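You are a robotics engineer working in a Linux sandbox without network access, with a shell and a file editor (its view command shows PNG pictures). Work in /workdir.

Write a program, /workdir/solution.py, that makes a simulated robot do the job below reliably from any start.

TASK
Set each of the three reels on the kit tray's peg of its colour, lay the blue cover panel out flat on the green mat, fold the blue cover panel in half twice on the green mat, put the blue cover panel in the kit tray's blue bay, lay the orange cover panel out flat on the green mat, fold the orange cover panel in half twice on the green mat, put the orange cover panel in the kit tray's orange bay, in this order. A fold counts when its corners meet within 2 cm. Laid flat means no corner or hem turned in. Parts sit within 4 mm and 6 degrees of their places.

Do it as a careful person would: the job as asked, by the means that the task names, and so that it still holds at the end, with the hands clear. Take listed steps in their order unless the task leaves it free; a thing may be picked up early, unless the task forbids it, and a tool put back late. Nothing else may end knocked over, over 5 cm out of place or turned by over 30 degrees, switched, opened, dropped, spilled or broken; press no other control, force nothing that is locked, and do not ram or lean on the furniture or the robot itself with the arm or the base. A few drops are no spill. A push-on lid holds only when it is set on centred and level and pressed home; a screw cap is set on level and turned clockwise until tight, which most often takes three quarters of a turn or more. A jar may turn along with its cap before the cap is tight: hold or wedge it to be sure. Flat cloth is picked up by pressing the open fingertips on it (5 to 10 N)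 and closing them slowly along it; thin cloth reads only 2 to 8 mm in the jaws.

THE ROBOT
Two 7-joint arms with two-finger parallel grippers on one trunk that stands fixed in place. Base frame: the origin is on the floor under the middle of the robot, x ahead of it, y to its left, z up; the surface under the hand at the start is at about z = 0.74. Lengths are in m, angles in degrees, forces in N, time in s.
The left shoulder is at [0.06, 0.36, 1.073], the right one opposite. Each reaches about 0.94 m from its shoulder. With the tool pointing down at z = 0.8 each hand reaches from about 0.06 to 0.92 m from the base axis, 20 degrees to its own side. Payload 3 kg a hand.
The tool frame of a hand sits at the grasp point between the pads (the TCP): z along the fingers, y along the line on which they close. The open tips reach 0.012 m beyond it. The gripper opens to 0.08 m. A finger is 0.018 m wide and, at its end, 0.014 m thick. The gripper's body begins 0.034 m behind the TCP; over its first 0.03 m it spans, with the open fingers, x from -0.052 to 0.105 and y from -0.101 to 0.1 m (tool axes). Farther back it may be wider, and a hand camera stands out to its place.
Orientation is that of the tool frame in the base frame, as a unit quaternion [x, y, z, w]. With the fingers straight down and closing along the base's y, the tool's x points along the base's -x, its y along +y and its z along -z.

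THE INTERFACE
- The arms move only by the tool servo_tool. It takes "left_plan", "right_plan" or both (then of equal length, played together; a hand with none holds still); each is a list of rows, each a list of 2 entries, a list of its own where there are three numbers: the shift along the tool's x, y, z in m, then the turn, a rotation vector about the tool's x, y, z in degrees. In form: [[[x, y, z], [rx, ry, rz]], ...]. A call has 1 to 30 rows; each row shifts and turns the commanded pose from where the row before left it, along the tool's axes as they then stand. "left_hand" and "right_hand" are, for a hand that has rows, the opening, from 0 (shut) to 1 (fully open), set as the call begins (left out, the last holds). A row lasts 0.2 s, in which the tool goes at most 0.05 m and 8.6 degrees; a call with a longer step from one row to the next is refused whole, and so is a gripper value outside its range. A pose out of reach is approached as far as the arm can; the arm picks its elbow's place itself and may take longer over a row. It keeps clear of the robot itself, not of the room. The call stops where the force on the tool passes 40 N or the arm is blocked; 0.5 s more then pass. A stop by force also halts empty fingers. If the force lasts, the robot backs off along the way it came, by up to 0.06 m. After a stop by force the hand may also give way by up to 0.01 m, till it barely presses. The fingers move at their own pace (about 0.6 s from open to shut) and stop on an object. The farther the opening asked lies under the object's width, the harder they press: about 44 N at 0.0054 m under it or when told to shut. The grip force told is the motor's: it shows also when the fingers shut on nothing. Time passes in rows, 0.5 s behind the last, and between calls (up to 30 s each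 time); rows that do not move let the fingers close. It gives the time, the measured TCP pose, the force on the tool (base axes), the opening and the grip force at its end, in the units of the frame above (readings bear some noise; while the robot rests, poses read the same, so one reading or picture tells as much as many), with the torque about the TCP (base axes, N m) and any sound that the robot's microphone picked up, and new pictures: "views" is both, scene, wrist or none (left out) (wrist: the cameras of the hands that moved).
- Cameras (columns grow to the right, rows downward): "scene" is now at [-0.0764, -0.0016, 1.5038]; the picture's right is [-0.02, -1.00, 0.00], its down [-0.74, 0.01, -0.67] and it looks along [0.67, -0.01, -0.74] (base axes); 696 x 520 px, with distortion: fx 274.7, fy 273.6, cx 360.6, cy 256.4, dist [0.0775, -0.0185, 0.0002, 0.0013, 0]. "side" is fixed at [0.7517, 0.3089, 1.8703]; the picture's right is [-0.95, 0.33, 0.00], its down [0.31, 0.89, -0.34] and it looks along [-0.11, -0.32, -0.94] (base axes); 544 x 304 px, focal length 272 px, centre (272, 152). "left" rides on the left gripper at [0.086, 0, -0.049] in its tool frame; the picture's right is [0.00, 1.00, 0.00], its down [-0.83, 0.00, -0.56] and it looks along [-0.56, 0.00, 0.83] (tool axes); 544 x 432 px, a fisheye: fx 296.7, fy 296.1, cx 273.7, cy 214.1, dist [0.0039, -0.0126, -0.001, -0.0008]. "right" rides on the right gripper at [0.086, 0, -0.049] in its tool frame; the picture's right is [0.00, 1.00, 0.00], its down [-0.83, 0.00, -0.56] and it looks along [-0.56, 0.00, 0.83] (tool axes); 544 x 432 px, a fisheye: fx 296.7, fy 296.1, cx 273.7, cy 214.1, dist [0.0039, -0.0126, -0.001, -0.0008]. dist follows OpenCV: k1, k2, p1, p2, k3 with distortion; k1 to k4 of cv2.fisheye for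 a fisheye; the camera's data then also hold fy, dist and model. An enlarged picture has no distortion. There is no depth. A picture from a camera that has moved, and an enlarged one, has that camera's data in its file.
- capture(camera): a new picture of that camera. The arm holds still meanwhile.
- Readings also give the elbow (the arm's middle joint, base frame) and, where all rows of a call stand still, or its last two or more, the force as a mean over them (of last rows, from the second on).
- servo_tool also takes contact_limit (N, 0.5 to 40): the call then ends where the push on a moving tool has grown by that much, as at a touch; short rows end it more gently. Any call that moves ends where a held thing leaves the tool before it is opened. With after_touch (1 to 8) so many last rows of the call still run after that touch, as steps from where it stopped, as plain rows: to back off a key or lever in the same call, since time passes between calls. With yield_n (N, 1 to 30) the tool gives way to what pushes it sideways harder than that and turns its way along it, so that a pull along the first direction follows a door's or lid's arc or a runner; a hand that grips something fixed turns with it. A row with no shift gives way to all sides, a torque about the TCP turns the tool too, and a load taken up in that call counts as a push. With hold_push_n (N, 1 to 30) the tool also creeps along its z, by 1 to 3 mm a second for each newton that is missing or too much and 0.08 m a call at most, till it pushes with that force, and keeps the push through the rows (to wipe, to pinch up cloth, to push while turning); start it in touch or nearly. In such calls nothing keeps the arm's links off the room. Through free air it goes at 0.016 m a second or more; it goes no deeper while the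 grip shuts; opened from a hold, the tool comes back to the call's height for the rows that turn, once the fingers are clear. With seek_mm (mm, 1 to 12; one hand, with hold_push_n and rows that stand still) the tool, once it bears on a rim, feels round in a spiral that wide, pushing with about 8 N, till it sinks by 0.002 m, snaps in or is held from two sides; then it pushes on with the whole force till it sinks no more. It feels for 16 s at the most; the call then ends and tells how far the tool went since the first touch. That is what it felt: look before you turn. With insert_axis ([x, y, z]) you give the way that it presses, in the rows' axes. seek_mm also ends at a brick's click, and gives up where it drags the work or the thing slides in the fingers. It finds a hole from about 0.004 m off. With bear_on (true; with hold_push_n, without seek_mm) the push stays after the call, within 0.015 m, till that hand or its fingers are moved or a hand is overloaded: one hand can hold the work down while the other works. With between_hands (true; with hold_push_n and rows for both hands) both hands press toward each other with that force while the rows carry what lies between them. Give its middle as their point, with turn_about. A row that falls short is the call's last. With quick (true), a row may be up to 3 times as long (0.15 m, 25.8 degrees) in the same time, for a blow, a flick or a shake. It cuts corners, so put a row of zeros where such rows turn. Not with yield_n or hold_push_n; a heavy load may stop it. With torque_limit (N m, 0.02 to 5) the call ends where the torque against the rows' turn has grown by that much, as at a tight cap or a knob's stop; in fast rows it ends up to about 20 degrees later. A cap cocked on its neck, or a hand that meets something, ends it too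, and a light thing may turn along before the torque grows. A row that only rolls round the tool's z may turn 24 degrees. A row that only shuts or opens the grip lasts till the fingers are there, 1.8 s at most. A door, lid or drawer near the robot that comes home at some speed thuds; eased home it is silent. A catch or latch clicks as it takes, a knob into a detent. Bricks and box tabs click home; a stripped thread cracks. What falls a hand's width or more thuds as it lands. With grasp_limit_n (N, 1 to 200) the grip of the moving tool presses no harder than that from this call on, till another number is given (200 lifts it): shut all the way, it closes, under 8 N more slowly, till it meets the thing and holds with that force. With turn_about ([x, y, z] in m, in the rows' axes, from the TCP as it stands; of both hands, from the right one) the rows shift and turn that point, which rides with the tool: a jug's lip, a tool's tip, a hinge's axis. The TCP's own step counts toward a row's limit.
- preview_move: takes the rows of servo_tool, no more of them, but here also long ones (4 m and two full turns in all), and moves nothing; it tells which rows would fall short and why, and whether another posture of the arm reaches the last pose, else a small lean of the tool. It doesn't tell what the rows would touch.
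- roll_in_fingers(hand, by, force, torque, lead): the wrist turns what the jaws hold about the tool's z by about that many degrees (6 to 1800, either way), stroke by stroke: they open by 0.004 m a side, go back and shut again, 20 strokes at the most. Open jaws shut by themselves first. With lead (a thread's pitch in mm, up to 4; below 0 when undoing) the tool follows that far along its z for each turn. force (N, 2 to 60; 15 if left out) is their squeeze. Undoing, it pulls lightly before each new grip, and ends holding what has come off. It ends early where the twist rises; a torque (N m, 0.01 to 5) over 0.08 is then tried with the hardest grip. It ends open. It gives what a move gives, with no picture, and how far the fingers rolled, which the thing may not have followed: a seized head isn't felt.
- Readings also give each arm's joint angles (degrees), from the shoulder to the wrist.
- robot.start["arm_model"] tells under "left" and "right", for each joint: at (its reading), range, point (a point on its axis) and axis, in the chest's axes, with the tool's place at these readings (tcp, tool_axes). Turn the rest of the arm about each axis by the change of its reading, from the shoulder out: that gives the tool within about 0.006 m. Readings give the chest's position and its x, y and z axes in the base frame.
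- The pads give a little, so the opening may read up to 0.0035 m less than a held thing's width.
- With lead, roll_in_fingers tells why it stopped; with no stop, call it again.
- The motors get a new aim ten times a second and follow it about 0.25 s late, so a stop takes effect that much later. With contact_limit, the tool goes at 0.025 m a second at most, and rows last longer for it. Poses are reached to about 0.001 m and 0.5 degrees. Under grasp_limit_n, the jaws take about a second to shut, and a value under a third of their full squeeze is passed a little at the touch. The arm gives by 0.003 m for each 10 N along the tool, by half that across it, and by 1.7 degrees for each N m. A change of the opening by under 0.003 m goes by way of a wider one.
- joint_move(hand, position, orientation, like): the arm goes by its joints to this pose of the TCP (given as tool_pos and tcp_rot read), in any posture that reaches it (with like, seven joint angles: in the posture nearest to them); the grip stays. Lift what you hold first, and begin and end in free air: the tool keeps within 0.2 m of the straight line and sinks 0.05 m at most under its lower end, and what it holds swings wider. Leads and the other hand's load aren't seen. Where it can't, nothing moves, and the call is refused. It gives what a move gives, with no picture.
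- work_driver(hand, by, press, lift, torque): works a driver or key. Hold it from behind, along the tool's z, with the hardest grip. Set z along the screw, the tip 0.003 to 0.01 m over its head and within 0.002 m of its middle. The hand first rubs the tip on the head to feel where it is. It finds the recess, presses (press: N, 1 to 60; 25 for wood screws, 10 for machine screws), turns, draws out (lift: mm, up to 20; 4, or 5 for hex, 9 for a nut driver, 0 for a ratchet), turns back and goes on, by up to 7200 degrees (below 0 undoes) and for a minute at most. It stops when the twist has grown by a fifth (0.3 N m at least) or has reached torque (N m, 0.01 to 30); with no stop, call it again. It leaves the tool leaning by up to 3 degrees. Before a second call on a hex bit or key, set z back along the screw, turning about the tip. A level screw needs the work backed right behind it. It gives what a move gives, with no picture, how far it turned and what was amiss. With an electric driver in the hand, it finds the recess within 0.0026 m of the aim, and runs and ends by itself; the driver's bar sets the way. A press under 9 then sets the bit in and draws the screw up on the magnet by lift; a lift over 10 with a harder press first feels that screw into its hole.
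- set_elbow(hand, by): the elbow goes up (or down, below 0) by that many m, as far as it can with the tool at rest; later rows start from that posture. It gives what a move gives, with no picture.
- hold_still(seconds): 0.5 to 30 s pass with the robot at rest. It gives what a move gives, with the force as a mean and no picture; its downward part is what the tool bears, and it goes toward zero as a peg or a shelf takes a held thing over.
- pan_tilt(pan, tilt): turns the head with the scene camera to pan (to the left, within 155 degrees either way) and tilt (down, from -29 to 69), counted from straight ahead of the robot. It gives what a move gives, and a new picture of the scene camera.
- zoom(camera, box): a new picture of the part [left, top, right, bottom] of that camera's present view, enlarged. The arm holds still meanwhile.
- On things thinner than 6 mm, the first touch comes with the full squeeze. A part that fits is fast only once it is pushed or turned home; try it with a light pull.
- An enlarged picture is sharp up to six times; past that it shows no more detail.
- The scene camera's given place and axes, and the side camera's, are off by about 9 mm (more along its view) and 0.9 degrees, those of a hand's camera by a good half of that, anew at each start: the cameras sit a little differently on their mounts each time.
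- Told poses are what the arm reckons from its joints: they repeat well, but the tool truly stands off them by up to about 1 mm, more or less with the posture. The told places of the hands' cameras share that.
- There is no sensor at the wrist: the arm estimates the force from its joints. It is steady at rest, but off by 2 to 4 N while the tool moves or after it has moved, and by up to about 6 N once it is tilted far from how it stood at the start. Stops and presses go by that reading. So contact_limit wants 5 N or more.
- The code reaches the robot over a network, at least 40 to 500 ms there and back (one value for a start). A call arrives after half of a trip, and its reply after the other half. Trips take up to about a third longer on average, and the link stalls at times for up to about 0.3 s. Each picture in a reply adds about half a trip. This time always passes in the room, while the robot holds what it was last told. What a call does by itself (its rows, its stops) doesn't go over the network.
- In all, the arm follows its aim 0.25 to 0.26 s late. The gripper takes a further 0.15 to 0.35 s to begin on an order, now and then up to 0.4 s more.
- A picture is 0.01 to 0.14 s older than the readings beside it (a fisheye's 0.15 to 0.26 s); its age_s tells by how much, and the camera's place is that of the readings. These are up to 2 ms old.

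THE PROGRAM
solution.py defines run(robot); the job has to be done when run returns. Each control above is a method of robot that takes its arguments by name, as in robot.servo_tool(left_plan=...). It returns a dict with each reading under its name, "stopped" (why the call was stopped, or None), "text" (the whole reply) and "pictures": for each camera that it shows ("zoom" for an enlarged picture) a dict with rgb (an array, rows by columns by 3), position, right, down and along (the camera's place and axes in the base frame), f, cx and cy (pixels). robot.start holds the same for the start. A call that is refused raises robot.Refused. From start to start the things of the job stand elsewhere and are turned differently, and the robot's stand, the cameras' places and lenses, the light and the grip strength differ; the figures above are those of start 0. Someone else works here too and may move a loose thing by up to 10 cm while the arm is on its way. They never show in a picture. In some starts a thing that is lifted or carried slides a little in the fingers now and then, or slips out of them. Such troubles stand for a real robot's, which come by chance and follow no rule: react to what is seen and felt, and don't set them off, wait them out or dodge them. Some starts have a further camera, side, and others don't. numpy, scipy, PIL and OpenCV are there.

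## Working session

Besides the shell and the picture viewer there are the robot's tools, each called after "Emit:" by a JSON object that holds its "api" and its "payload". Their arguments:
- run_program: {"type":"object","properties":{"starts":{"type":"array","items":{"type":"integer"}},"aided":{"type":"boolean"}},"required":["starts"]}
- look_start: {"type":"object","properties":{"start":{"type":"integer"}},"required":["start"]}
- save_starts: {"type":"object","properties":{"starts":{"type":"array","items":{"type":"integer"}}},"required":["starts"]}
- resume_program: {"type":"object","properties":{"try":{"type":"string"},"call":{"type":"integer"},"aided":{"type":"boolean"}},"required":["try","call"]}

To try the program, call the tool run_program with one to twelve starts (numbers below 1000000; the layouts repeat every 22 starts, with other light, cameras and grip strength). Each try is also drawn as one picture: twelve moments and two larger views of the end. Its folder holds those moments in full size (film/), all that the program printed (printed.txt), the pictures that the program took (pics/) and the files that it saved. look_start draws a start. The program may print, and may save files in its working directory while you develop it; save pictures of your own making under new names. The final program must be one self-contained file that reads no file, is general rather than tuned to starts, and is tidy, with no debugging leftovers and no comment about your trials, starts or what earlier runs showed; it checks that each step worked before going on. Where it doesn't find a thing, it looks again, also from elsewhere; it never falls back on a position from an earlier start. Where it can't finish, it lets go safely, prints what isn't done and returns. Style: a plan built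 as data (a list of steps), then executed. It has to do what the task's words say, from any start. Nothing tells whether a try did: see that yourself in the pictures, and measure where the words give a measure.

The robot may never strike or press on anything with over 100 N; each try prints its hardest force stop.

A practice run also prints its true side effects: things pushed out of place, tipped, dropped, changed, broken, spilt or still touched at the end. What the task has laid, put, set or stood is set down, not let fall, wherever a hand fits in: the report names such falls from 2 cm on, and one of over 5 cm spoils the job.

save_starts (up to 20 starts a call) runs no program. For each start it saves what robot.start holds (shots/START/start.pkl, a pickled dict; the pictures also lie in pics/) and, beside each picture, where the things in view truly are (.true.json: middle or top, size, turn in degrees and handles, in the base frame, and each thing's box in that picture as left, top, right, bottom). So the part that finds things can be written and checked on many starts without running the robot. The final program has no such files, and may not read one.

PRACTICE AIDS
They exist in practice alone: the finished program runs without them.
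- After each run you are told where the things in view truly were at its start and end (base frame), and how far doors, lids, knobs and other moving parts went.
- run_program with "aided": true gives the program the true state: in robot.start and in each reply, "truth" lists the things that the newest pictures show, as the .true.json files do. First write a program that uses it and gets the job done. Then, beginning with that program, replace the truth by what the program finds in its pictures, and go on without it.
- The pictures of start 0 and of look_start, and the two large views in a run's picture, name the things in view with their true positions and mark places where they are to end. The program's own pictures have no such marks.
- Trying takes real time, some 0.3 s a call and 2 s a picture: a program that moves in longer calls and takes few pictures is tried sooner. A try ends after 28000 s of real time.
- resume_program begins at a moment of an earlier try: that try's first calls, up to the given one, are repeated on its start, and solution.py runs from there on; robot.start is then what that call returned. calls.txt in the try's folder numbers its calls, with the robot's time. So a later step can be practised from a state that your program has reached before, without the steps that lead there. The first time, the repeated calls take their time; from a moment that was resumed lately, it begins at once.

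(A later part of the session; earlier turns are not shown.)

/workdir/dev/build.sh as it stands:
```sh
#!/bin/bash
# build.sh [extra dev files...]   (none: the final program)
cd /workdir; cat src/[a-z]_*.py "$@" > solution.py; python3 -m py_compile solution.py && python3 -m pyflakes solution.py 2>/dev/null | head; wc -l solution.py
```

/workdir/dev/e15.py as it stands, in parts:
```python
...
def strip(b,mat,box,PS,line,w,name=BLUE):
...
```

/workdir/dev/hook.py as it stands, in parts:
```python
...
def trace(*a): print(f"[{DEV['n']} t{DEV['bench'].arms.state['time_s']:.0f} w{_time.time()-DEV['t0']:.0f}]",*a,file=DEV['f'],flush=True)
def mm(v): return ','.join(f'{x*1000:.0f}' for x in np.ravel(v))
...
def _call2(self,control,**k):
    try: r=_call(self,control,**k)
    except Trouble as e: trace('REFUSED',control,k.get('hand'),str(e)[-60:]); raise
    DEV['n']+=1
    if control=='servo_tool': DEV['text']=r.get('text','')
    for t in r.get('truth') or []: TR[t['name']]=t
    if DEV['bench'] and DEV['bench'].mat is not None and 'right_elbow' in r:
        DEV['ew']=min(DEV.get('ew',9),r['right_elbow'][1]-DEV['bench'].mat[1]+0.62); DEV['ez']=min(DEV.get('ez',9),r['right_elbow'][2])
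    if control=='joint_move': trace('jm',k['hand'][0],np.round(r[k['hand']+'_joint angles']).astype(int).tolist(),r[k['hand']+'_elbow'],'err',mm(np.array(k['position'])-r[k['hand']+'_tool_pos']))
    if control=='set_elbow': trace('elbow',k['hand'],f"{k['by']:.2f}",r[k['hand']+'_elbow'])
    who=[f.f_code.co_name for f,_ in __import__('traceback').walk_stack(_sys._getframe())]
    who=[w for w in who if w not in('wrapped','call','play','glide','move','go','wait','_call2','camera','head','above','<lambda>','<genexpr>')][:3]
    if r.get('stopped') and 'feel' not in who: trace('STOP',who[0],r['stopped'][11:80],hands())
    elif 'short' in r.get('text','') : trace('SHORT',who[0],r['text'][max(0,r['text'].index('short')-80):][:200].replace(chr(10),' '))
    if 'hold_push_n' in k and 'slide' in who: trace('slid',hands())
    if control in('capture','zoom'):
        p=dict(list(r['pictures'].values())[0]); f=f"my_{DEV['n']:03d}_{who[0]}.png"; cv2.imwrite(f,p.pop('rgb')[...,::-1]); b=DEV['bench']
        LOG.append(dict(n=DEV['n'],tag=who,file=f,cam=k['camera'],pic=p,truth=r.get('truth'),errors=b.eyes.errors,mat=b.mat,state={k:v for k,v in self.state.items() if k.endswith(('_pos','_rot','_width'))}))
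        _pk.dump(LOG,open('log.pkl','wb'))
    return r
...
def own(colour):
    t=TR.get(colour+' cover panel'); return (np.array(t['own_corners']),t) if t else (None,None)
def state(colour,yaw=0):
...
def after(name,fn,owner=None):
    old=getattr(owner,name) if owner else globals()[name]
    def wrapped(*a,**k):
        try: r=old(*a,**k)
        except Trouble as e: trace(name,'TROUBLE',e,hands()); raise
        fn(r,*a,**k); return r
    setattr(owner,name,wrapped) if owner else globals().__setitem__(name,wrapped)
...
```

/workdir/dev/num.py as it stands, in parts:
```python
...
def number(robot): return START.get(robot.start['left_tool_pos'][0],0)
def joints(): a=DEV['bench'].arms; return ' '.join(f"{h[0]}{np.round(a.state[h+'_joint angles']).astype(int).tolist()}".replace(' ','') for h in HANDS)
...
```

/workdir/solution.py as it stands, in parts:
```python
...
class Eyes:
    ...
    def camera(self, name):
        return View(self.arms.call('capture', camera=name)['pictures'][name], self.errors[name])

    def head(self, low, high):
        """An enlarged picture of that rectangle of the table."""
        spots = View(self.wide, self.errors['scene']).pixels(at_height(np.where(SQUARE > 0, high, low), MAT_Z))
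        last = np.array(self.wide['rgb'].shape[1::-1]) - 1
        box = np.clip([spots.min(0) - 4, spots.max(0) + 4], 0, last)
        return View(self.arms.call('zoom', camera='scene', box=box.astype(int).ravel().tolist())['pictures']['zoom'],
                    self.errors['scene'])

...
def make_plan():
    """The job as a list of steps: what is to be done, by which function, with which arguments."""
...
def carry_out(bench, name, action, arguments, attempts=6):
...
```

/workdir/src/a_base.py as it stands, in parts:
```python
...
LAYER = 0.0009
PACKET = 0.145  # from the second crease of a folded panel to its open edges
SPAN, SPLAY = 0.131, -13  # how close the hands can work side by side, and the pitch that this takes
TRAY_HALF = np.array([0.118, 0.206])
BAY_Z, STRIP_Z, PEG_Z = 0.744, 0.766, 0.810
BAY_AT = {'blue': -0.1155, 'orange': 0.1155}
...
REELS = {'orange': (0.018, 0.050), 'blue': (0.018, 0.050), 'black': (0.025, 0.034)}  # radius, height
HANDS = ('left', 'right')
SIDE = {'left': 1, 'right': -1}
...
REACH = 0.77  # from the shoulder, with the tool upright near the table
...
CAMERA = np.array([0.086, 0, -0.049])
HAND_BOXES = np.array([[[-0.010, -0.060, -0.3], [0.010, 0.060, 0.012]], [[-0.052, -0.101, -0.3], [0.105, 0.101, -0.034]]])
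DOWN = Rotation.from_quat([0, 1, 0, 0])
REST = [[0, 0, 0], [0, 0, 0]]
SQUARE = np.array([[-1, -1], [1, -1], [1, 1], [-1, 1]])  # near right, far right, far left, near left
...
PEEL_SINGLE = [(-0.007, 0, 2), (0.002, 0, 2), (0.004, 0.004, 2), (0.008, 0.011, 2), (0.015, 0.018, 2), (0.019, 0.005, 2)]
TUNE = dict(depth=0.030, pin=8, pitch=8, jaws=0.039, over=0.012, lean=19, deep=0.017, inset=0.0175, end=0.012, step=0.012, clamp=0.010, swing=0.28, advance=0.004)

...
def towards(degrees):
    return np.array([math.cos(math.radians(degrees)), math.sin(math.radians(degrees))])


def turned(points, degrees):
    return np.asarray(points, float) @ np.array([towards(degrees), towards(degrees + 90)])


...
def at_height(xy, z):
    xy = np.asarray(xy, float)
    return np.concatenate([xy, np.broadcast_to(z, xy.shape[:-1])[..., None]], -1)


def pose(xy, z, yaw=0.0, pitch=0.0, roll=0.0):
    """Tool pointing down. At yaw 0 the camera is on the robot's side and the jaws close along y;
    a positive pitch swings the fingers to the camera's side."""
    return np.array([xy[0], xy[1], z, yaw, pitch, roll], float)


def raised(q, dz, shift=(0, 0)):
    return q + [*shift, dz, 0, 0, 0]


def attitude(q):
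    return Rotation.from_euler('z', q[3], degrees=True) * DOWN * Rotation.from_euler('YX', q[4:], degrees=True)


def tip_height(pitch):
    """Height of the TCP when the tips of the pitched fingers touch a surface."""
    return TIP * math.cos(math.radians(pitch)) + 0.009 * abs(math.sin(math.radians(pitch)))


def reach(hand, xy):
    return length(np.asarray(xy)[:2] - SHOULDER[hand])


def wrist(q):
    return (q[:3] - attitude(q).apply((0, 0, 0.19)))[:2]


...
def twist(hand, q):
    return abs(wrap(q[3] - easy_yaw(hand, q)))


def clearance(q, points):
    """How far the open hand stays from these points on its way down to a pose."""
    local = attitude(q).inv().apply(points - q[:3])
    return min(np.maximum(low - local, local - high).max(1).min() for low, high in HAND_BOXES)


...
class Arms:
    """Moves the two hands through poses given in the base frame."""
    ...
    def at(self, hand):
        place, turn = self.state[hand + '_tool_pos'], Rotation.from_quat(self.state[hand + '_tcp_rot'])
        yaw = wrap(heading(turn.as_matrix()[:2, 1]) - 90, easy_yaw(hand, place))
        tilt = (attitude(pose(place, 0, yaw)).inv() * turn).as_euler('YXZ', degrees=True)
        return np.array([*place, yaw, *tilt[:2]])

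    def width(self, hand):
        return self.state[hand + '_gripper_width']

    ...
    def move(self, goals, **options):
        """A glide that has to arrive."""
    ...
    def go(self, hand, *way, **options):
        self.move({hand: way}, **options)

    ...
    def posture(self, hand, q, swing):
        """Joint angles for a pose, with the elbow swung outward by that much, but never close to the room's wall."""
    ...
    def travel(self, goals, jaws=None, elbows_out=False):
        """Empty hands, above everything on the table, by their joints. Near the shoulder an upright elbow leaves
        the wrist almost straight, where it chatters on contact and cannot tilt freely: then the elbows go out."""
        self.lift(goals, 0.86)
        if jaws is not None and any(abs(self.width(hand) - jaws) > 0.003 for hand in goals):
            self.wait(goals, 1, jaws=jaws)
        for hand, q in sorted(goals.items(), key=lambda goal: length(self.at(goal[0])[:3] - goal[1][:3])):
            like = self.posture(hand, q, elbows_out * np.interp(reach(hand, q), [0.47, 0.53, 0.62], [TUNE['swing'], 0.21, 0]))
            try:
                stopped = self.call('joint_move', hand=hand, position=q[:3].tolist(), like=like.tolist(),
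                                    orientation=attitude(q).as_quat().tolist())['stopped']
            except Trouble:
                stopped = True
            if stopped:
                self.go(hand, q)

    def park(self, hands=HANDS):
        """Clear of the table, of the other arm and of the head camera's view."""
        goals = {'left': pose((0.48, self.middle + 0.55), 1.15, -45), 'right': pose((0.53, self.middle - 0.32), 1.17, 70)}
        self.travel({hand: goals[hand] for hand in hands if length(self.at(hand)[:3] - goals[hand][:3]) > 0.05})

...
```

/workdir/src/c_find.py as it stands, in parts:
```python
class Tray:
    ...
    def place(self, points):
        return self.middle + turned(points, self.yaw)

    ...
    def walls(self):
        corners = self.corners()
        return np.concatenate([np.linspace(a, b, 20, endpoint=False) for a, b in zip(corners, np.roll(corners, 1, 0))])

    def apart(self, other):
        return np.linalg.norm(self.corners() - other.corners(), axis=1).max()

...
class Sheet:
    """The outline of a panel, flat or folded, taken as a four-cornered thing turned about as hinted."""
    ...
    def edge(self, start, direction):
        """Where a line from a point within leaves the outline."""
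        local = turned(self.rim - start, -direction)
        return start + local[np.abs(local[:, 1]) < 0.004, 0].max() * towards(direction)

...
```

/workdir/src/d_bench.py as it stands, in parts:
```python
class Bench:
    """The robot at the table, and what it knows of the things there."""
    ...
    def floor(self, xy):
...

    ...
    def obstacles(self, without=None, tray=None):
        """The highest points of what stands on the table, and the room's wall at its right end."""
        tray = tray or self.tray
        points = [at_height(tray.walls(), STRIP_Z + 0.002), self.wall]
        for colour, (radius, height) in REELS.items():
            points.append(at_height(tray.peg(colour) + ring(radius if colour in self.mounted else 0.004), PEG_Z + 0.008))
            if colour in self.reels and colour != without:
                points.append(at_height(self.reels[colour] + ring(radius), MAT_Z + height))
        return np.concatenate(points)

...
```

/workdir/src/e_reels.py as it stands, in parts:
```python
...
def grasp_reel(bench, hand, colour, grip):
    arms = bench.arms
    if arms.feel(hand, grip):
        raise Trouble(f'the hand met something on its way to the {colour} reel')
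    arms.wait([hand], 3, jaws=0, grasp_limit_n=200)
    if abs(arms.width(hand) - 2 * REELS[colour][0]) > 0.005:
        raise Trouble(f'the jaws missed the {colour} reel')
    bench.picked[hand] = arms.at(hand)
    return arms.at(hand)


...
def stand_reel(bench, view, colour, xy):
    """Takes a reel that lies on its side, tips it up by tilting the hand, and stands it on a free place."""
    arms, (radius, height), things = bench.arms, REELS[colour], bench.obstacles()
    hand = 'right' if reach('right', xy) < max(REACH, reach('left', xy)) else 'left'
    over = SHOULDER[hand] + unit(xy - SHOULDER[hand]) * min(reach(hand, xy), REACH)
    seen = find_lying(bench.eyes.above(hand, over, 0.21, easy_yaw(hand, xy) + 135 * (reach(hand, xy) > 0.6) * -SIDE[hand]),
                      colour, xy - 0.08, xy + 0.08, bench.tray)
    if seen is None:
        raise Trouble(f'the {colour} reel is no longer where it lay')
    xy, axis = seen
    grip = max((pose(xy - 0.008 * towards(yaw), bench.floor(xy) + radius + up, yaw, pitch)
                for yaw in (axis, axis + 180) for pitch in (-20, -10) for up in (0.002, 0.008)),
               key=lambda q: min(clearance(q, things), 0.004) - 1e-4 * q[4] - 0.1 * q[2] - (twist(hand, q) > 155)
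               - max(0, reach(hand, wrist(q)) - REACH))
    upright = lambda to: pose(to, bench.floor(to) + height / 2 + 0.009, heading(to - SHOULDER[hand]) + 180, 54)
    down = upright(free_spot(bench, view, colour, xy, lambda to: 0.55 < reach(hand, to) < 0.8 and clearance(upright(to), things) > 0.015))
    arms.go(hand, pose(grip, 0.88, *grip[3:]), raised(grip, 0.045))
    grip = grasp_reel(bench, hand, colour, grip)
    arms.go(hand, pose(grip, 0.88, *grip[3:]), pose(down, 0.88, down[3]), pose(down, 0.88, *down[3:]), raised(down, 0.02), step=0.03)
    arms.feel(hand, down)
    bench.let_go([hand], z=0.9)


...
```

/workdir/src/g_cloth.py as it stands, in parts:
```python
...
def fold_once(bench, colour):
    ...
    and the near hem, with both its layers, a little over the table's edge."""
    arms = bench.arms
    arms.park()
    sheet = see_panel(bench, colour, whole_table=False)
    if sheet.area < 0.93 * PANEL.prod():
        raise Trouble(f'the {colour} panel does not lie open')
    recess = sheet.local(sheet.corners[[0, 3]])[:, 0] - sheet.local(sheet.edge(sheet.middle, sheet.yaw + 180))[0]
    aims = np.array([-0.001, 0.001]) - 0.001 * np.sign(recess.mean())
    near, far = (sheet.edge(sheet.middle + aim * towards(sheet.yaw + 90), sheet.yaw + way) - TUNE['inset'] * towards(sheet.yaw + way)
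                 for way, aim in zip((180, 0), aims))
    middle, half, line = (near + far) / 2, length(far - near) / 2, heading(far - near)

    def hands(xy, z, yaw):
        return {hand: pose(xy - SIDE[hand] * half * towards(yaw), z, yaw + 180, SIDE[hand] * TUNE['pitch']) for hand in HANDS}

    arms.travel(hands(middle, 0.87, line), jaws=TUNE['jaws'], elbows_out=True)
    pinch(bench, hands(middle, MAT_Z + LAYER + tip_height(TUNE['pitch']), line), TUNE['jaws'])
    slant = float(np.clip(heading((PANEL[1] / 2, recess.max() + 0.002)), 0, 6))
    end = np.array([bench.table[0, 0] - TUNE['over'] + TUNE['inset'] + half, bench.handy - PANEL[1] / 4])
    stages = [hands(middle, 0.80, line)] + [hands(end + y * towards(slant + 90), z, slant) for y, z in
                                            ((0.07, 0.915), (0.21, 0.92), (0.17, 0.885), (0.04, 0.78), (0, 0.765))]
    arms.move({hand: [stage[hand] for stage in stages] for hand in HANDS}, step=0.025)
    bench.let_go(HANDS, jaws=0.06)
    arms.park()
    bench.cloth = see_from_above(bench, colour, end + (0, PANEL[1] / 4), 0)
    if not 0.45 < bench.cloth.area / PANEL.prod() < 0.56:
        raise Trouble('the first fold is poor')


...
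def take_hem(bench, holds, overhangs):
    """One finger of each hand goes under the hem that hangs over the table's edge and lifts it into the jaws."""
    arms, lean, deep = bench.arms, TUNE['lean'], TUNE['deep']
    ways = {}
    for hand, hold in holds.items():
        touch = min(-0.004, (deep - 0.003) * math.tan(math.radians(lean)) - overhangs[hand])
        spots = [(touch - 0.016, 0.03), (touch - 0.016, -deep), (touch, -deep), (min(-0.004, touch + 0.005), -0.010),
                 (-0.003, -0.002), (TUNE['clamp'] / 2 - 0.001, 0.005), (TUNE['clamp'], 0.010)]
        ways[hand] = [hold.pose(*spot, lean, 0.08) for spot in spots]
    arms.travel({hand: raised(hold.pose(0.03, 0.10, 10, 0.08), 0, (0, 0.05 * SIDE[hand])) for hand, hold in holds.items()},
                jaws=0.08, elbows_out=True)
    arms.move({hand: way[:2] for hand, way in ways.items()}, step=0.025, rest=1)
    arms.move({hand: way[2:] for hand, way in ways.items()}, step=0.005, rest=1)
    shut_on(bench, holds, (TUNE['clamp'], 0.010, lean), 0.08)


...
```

```bash
cd /workdir; cp -r src dev/src_v7; python - <<'E'
import re
def sub(f,a,b,n=1):
    s=open(f).read(); assert s.count(a)>=1,(f,a); open(f,'w').write(s.replace(a,b) if n==0 else s.replace(a,b,n))
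A='src/a_base.py'; G='src/g_cloth.py'; E='src/e_reels.py'; D='src/d_bench.py'; C='src/c_find.py'
sub(A,"TUNE = dict(depth=0.030, pin=8, pitch=8, jaws=0.039, over=0.012, lean=19, deep=0.017, inset=0.0175, end=0.012, step=0.012, clamp=0.010, swing=0.28, advance=0.004)",
"PINCH_PITCH, PINCH_INSET = {'left': 16, 'right': -8}, {'left': 0.0155, 'right': 0.0175}\nTUNE = dict(depth=0.030, pin=8, jaws=0.039, over=0.012, end=0.012, step=0.012, clamp=0.010, swing=dict(left=0.28, right=0.28), advance=0.004, hem=dict(left=1, right=1))")
sub(A,"PACKET = 0.145  # from the second crease of a folded panel to its open edges\n","")
sub(A,"HAND_BOXES = np.array([[[-0.010, -0.060, -0.3], [0.010, 0.060, 0.012]], [[-0.052, -0.101, -0.3], [0.105, 0.101, -0.034]]])\n",
"HAND_BODY = (-0.052, -0.101, -0.3), (0.105, 0.101, -0.034)\n")
sub(A,'''def clearance(q, points):
    """How far the open hand stays from these points on its way down to a pose."""
    local = attitude(q).inv().apply(points - q[:3])
    return min(np.maximum(low - local, local - high).max(1).min() for low, high in HAND_BOXES)''',
'''def clearance(q, points, jaws=0.08):
    """How far the open hand stays from these points on its way down to a pose."""
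    local = attitude(q).inv().apply(points - q[:3])
    fingers = (-0.010, -jaws / 2 - 0.02, -0.3), (0.010, jaws / 2 + 0.02, 0.012)
    return min(np.maximum(low - local, local - high).max(1).min() for low, high in (fingers, HAND_BODY))''')
sub(A,"like = self.posture(hand, q, elbows_out * np.interp(reach(hand, q), [0.47, 0.53, 0.62], [TUNE['swing'], 0.21, 0]))",
"like = self.posture(hand, q, elbows_out * min(TUNE['swing'][hand], np.interp(reach(hand, q), [0.47, 0.53, 0.62], [0.28, 0.21, 0])))")
# fold 1
sub(G,'''    near, far = (sheet.edge(sheet.middle + aim * towards(sheet.yaw + 90), sheet.yaw + way) - TUNE['inset'] * towards(sheet.yaw + way)
                 for way, aim in zip((180, 0), aims))''',
'''    near, far = (sheet.edge(sheet.middle + aim * towards(sheet.yaw + 90), sheet.yaw + way) - PINCH_INSET[hand] * towards(sheet.yaw + way)
                 for hand, way, aim in zip(HANDS, (180, 0), aims))''')
sub(G,"return {hand: pose(xy - SIDE[hand] * half * towards(yaw), z, yaw + 180, SIDE[hand] * TUNE['pitch']) for hand in HANDS}",
"return {hand: pose(xy - SIDE[hand] * half * towards(yaw), z + tip_height(pitch), yaw + 180, pitch) for hand, pitch in PINCH_PITCH.items()}")
sub(G,"hands(middle, 0.87, line)","hands(middle, 0.856, line)")
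sub(G,"MAT_Z + LAYER + tip_height(TUNE['pitch']), line)","MAT_Z + LAYER, line)")
sub(G,"TUNE['over'] + TUNE['inset'] + half","TUNE['over'] + PINCH_INSET['left'] + half")
sub(G,"hands(middle, 0.80, line)","hands(middle, 0.7865, line)")
sub(G,"((0.07, 0.915), (0.21, 0.92), (0.17, 0.885), (0.04, 0.78), (0, 0.765))","((0.07, 0.9015), (0.21, 0.9065), (0.17, 0.8715), (0.04, 0.7665), (0, 0.7515))")
# hem
sub(G,"    arms, lean, deep = bench.arms, TUNE['lean'], TUNE['deep']\n","    arms = bench.arms\n    lean, deep = (22, 0.019) if bench.table[0, 0] > 0.28 else (19, 0.017)\n")
sub(G,"spots = [(touch - 0.016, 0.03), (touch - 0.016, -deep),","spots = [(0.06, 0.03), (touch - 0.016, 0.02), (touch - 0.016, -deep),")
sub(G,'''    arms.travel({hand: raised(hold.pose(0.03, 0.10, 10, 0.08), 0, (0, 0.05 * SIDE[hand])) for hand, hold in holds.items()},
                jaws=0.08, elbows_out=True)
    arms.move({hand: way[:2] for hand, way in ways.items()}, step=0.025, rest=1)
    arms.move({hand: way[2:] for hand, way in ways.items()}, step=0.005, rest=1)''',
'''    ahead = max(0.03, 0.37 - bench.table[0, 0])
    TUNE['swing'] = TUNE['hem']
    arms.travel({hand: raised(hold.pose(ahead, 0.10, 10, 0.08), 0, (0, 0.05 * SIDE[hand])) for hand, hold in holds.items()},
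                jaws=0.08, elbows_out=True)
    TUNE['swing'] = dict(left=0.28, right=0.28)
    arms.move({hand: way[:3] for hand, way in ways.items()}, step=0.025, rest=1)
    arms.move({hand: way[3:] for hand, way in ways.items()}, step=0.005, rest=1)''')
# lying reels
sub(C,'''    def apart(self, other):''','''    def strip(self):
        """The edges of the raised strip that carries the pegs."""
        return self.place([(x, y) for x in np.linspace(-1, 1, 20) * TRAY_HALF[0] for y in (-0.028, 0.028)])

    def apart(self, other):''')
sub(C,"np.linspace(a, b, 20, endpoint=False)","np.linspace(a, b, 28, endpoint=False)")
sub(D,"points = [at_height(tray.walls(), STRIP_Z + 0.002), self.wall]","points = [at_height(np.concatenate([tray.walls(), tray.strip()]), STRIP_Z + 0.002), self.wall]")
sub(E,'''    grip = max((pose(xy - 0.008 * towards(yaw), bench.floor(xy) + radius + up, yaw, pitch)
                for yaw in (axis, axis + 180) for pitch in (-20, -10) for up in (0.002, 0.008)),
               key=lambda q: min(clearance(q, things), 0.004) - 1e-4 * q[4] - 0.1 * q[2] - (twist(hand, q) > 155)
               - max(0, reach(hand, wrist(q)) - REACH))''',
'''    jaws = 2 * radius + 0.018
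    grip = max((pose(xy - 0.008 * towards(yaw), bench.floor(xy) + radius + up, yaw, pitch, roll) for yaw, pitch, roll, up in
                itertools.product((axis, axis + 180), (-20, -10), (0, 12, -12, 24, -24), (0.002, 0.008, 0.014, 0.021))),
               key=lambda q: min(clearance(q, things, jaws), 0.003) - 1e-4 * (q[4] / 2 + abs(q[5]) / 2) - 0.1 * q[2]
               - (twist(hand, q) > 155) - max(0, reach(hand, wrist(q)) - REACH))''')
sub(E,"arms.go(hand, pose(grip, 0.88, *grip[3:]), raised(grip, 0.045))","arms.go(hand, pose(grip, 0.88, *grip[3:]), raised(grip, 0.045), jaws=jaws)")
sub(E,"if abs(arms.width(hand) - 2 * REELS[colour][0]) > 0.005:","if not -0.009 < arms.width(hand) - 2 * REELS[colour][0] < 0.005:")
E
cat > dev/z1.py <<'E'


def tell(*a): trace('>>',*a)
def bay(colour):
    """corners in the bay's frame: x along the pegs, y outward from the bay's middle"""
    C,t=own(colour); b=DEV['bench']; s=np.sign(BAY_AT[colour])
    L=b.tray.local(C[:,:2]); return ' '.join(mm([l[0],l[1]*s-0.1155,c[2]-.744]) for l,c in zip(L,C))
def _scooped(r,b,at):
    b.eyes.camera('right'); tell('scooped',hands(),state(DEV['colour'])[2:])
after('scoop',_scooped)
def _pinned(r,a,*x):
    if _sys._getframe(2).f_code.co_name=='scoop': DEV['bench'].eyes.camera('right'); DEV['roll']=0
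after('press',_pinned)
_play=Arms.play
def _rolled(self,ways,*a,**k):
    r=_play(self,ways,*a,**k)
    if _sys._getframe(1).f_code.co_name=='scoop':
        DEV['roll']+=1
        if DEV['roll'] in (4,8): DEV['bench'].eyes.camera('right'); tell('roll',hands())
    return r
Arms.play=_rolled
after('stow',lambda r,b,c: tell('stowed',state(c)[2:9],bay(c),state(c)[-6:]))
after('fold_again',lambda r,b,c: tell('fold2',state(c)[2:]))
after('fold_once',lambda r,b,c: tell('fold1',state(c)[2:]))
_mv=Arms.move
def _mv2(self,goals,**k):
    _mv(self,goals,**k)
    if _sys._getframe(2).f_code.co_name=='stow':
        w=mm([self.width(h) for h in HANDS])
        if k.get('rest')==2: DEV['bench'].eyes.camera('scene'); C=own(DEV['colour'])[0]; tell('hang w',w,mm(self.at('right')[2]-C[:,2]),state(DEV['colour'])[2:9],joints())
        if k.get('rest')==1: DEV['bench'].eyes.camera('right'); tell('laid w',w,state(DEV['colour'])[2:9],joints())
Arms.move=_mv2
def rect(c,size,yaw=0):
    C=c+turned(np.array(size)/2*SQUARE,yaw); return Sheet(np.concatenate([np.linspace(a,b,200,endpoint=False) for a,b in zip(C,np.roll(C,-1,0))]))
def dry_hems(bench):
    global see_from_above
    w,see=Arms.width,see_from_above; Arms.width=lambda s,h: max(0.002,w(s,h)); see_from_above=lambda b,c,xy,hint: rect(xy,(.145,.172)); good=[]
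    for l,r in ((.28,.28),(.28,0),(0,0),(.17,.17)):
        TUNE['hem']=dict(left=l,right=r); bench.arms.park(); bench.cloth=rect(np.array([bench.table[0,0]+0.128,bench.handy]),(.292,.172))
        ok=carry_out(bench,f'dry {l} {r}',fold_again,('blue',),1); good+=[TUNE['hem']]*ok
    Arms.width,see_from_above=w,see; TUNE['hem']=(good+[dict(left=0,right=0)])[0]; bench.arms.park()
VARIANTS=[dict(depth=0.030,blue=.019,orange=.013),dict(depth=0.036,blue=.021,orange=.015)]
def run(robot):
    bench=Bench(robot); N=DEV['N']=number(robot)
    for name,action,args in make_plan():
        if action is lay_flat:
            if args[0]=='blue' and bench.mat[0]<0.46: dry_hems(bench)
            DEV['colour']=args[0]; V=VARIANTS[(ORDER.index(N)+(args[0]=='orange'))%2]
            TUNE.update(V,end=V[args[0]])
            tell('VARIANT',args[0],{k:TUNE[k] for k in('depth','end')})
        ok=carry_out(bench,name,action,args,1 if action in(fold_again,) else 2 if action is lay_flat else 4 if action is set_reel else 2)
        if not ok and 'reel' not in name: break
    bench.arms.park(); bench.eyes.head(*bench.table); trace('END',state('blue'),'|',state('orange'))
ORDER=[1,2,3,5,7,8,11,14,15,17,18,20]
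E
dev/build.sh; timeout 500 python dev/mock.py 1 3 15 2>&1 | tail -8; dev/build.sh dev/hook.py dev/num.py dev/z1.py; python -c "import ast;ast.parse(open('solution.py').read())"
```

```text
1320 solution.py
    [clear 1 [  8 -33] 90] [near 1 [  8 -25] 90] l0.42-0.77/22 r0.32-0.46/63
    [back 1 [ 13 -23] -99] 5.4s
3 mat [54.  -3.5] tray [  1. -18.] -3 [clear 1 [ -2 -33] -90] [near 0 [ -2 -33] -90] l0.50-0.75/21 r0.31-0.55/59
    [clear 2 [ -2 -33] 90] [near 0 [ -2 -33] 90] l0.50-0.75/21 r0.31-0.55/59
    [back 2 [  1 -18] -3] 1.4s
15 mat [49.   1.5] tray [  1. -20.] -173 [clear 1 [  6 -36] -90] [near 0 [  6 -36] -90] l0.45-0.75/18 r0.33-0.51/55
    [clear 2 [  8 -36] 90] [near 0 [  8 -36] 90] l0.45-0.77/17 r0.35-0.51/54
    [back 2 [  1 -20] -173] 2.0s
1472 solution.py
```

```bash
cd /workdir; python - <<'E'
s=open('dev/hook.py').read()
s=s.replace("""    who=[w for w in who if w not in('wrapped'""","""    why=[w for w in who if w[0] not in '_<' and w not in('wrapped','call','play','glide','move','go','wait','both')][:3]
    who=[w for w in who if w not in('wrapped'""")
s=s.replace("if r.get('stopped') and 'feel' not in who: trace('STOP',who[0],","if r.get('stopped') and 'feel' not in why: trace('STOP',why[0],")
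s=s.replace("trace('SHORT',who[0],","trace('SHORT',why[0],").replace("and 'slide' in who: trace('slid'","and 'slide' in why: trace('slid'")
open('dev/hook.py','w').write(s)
E
dev/build.sh dev/hook.py dev/num.py dev/z1.py
```

```text
1473 solution.py
```

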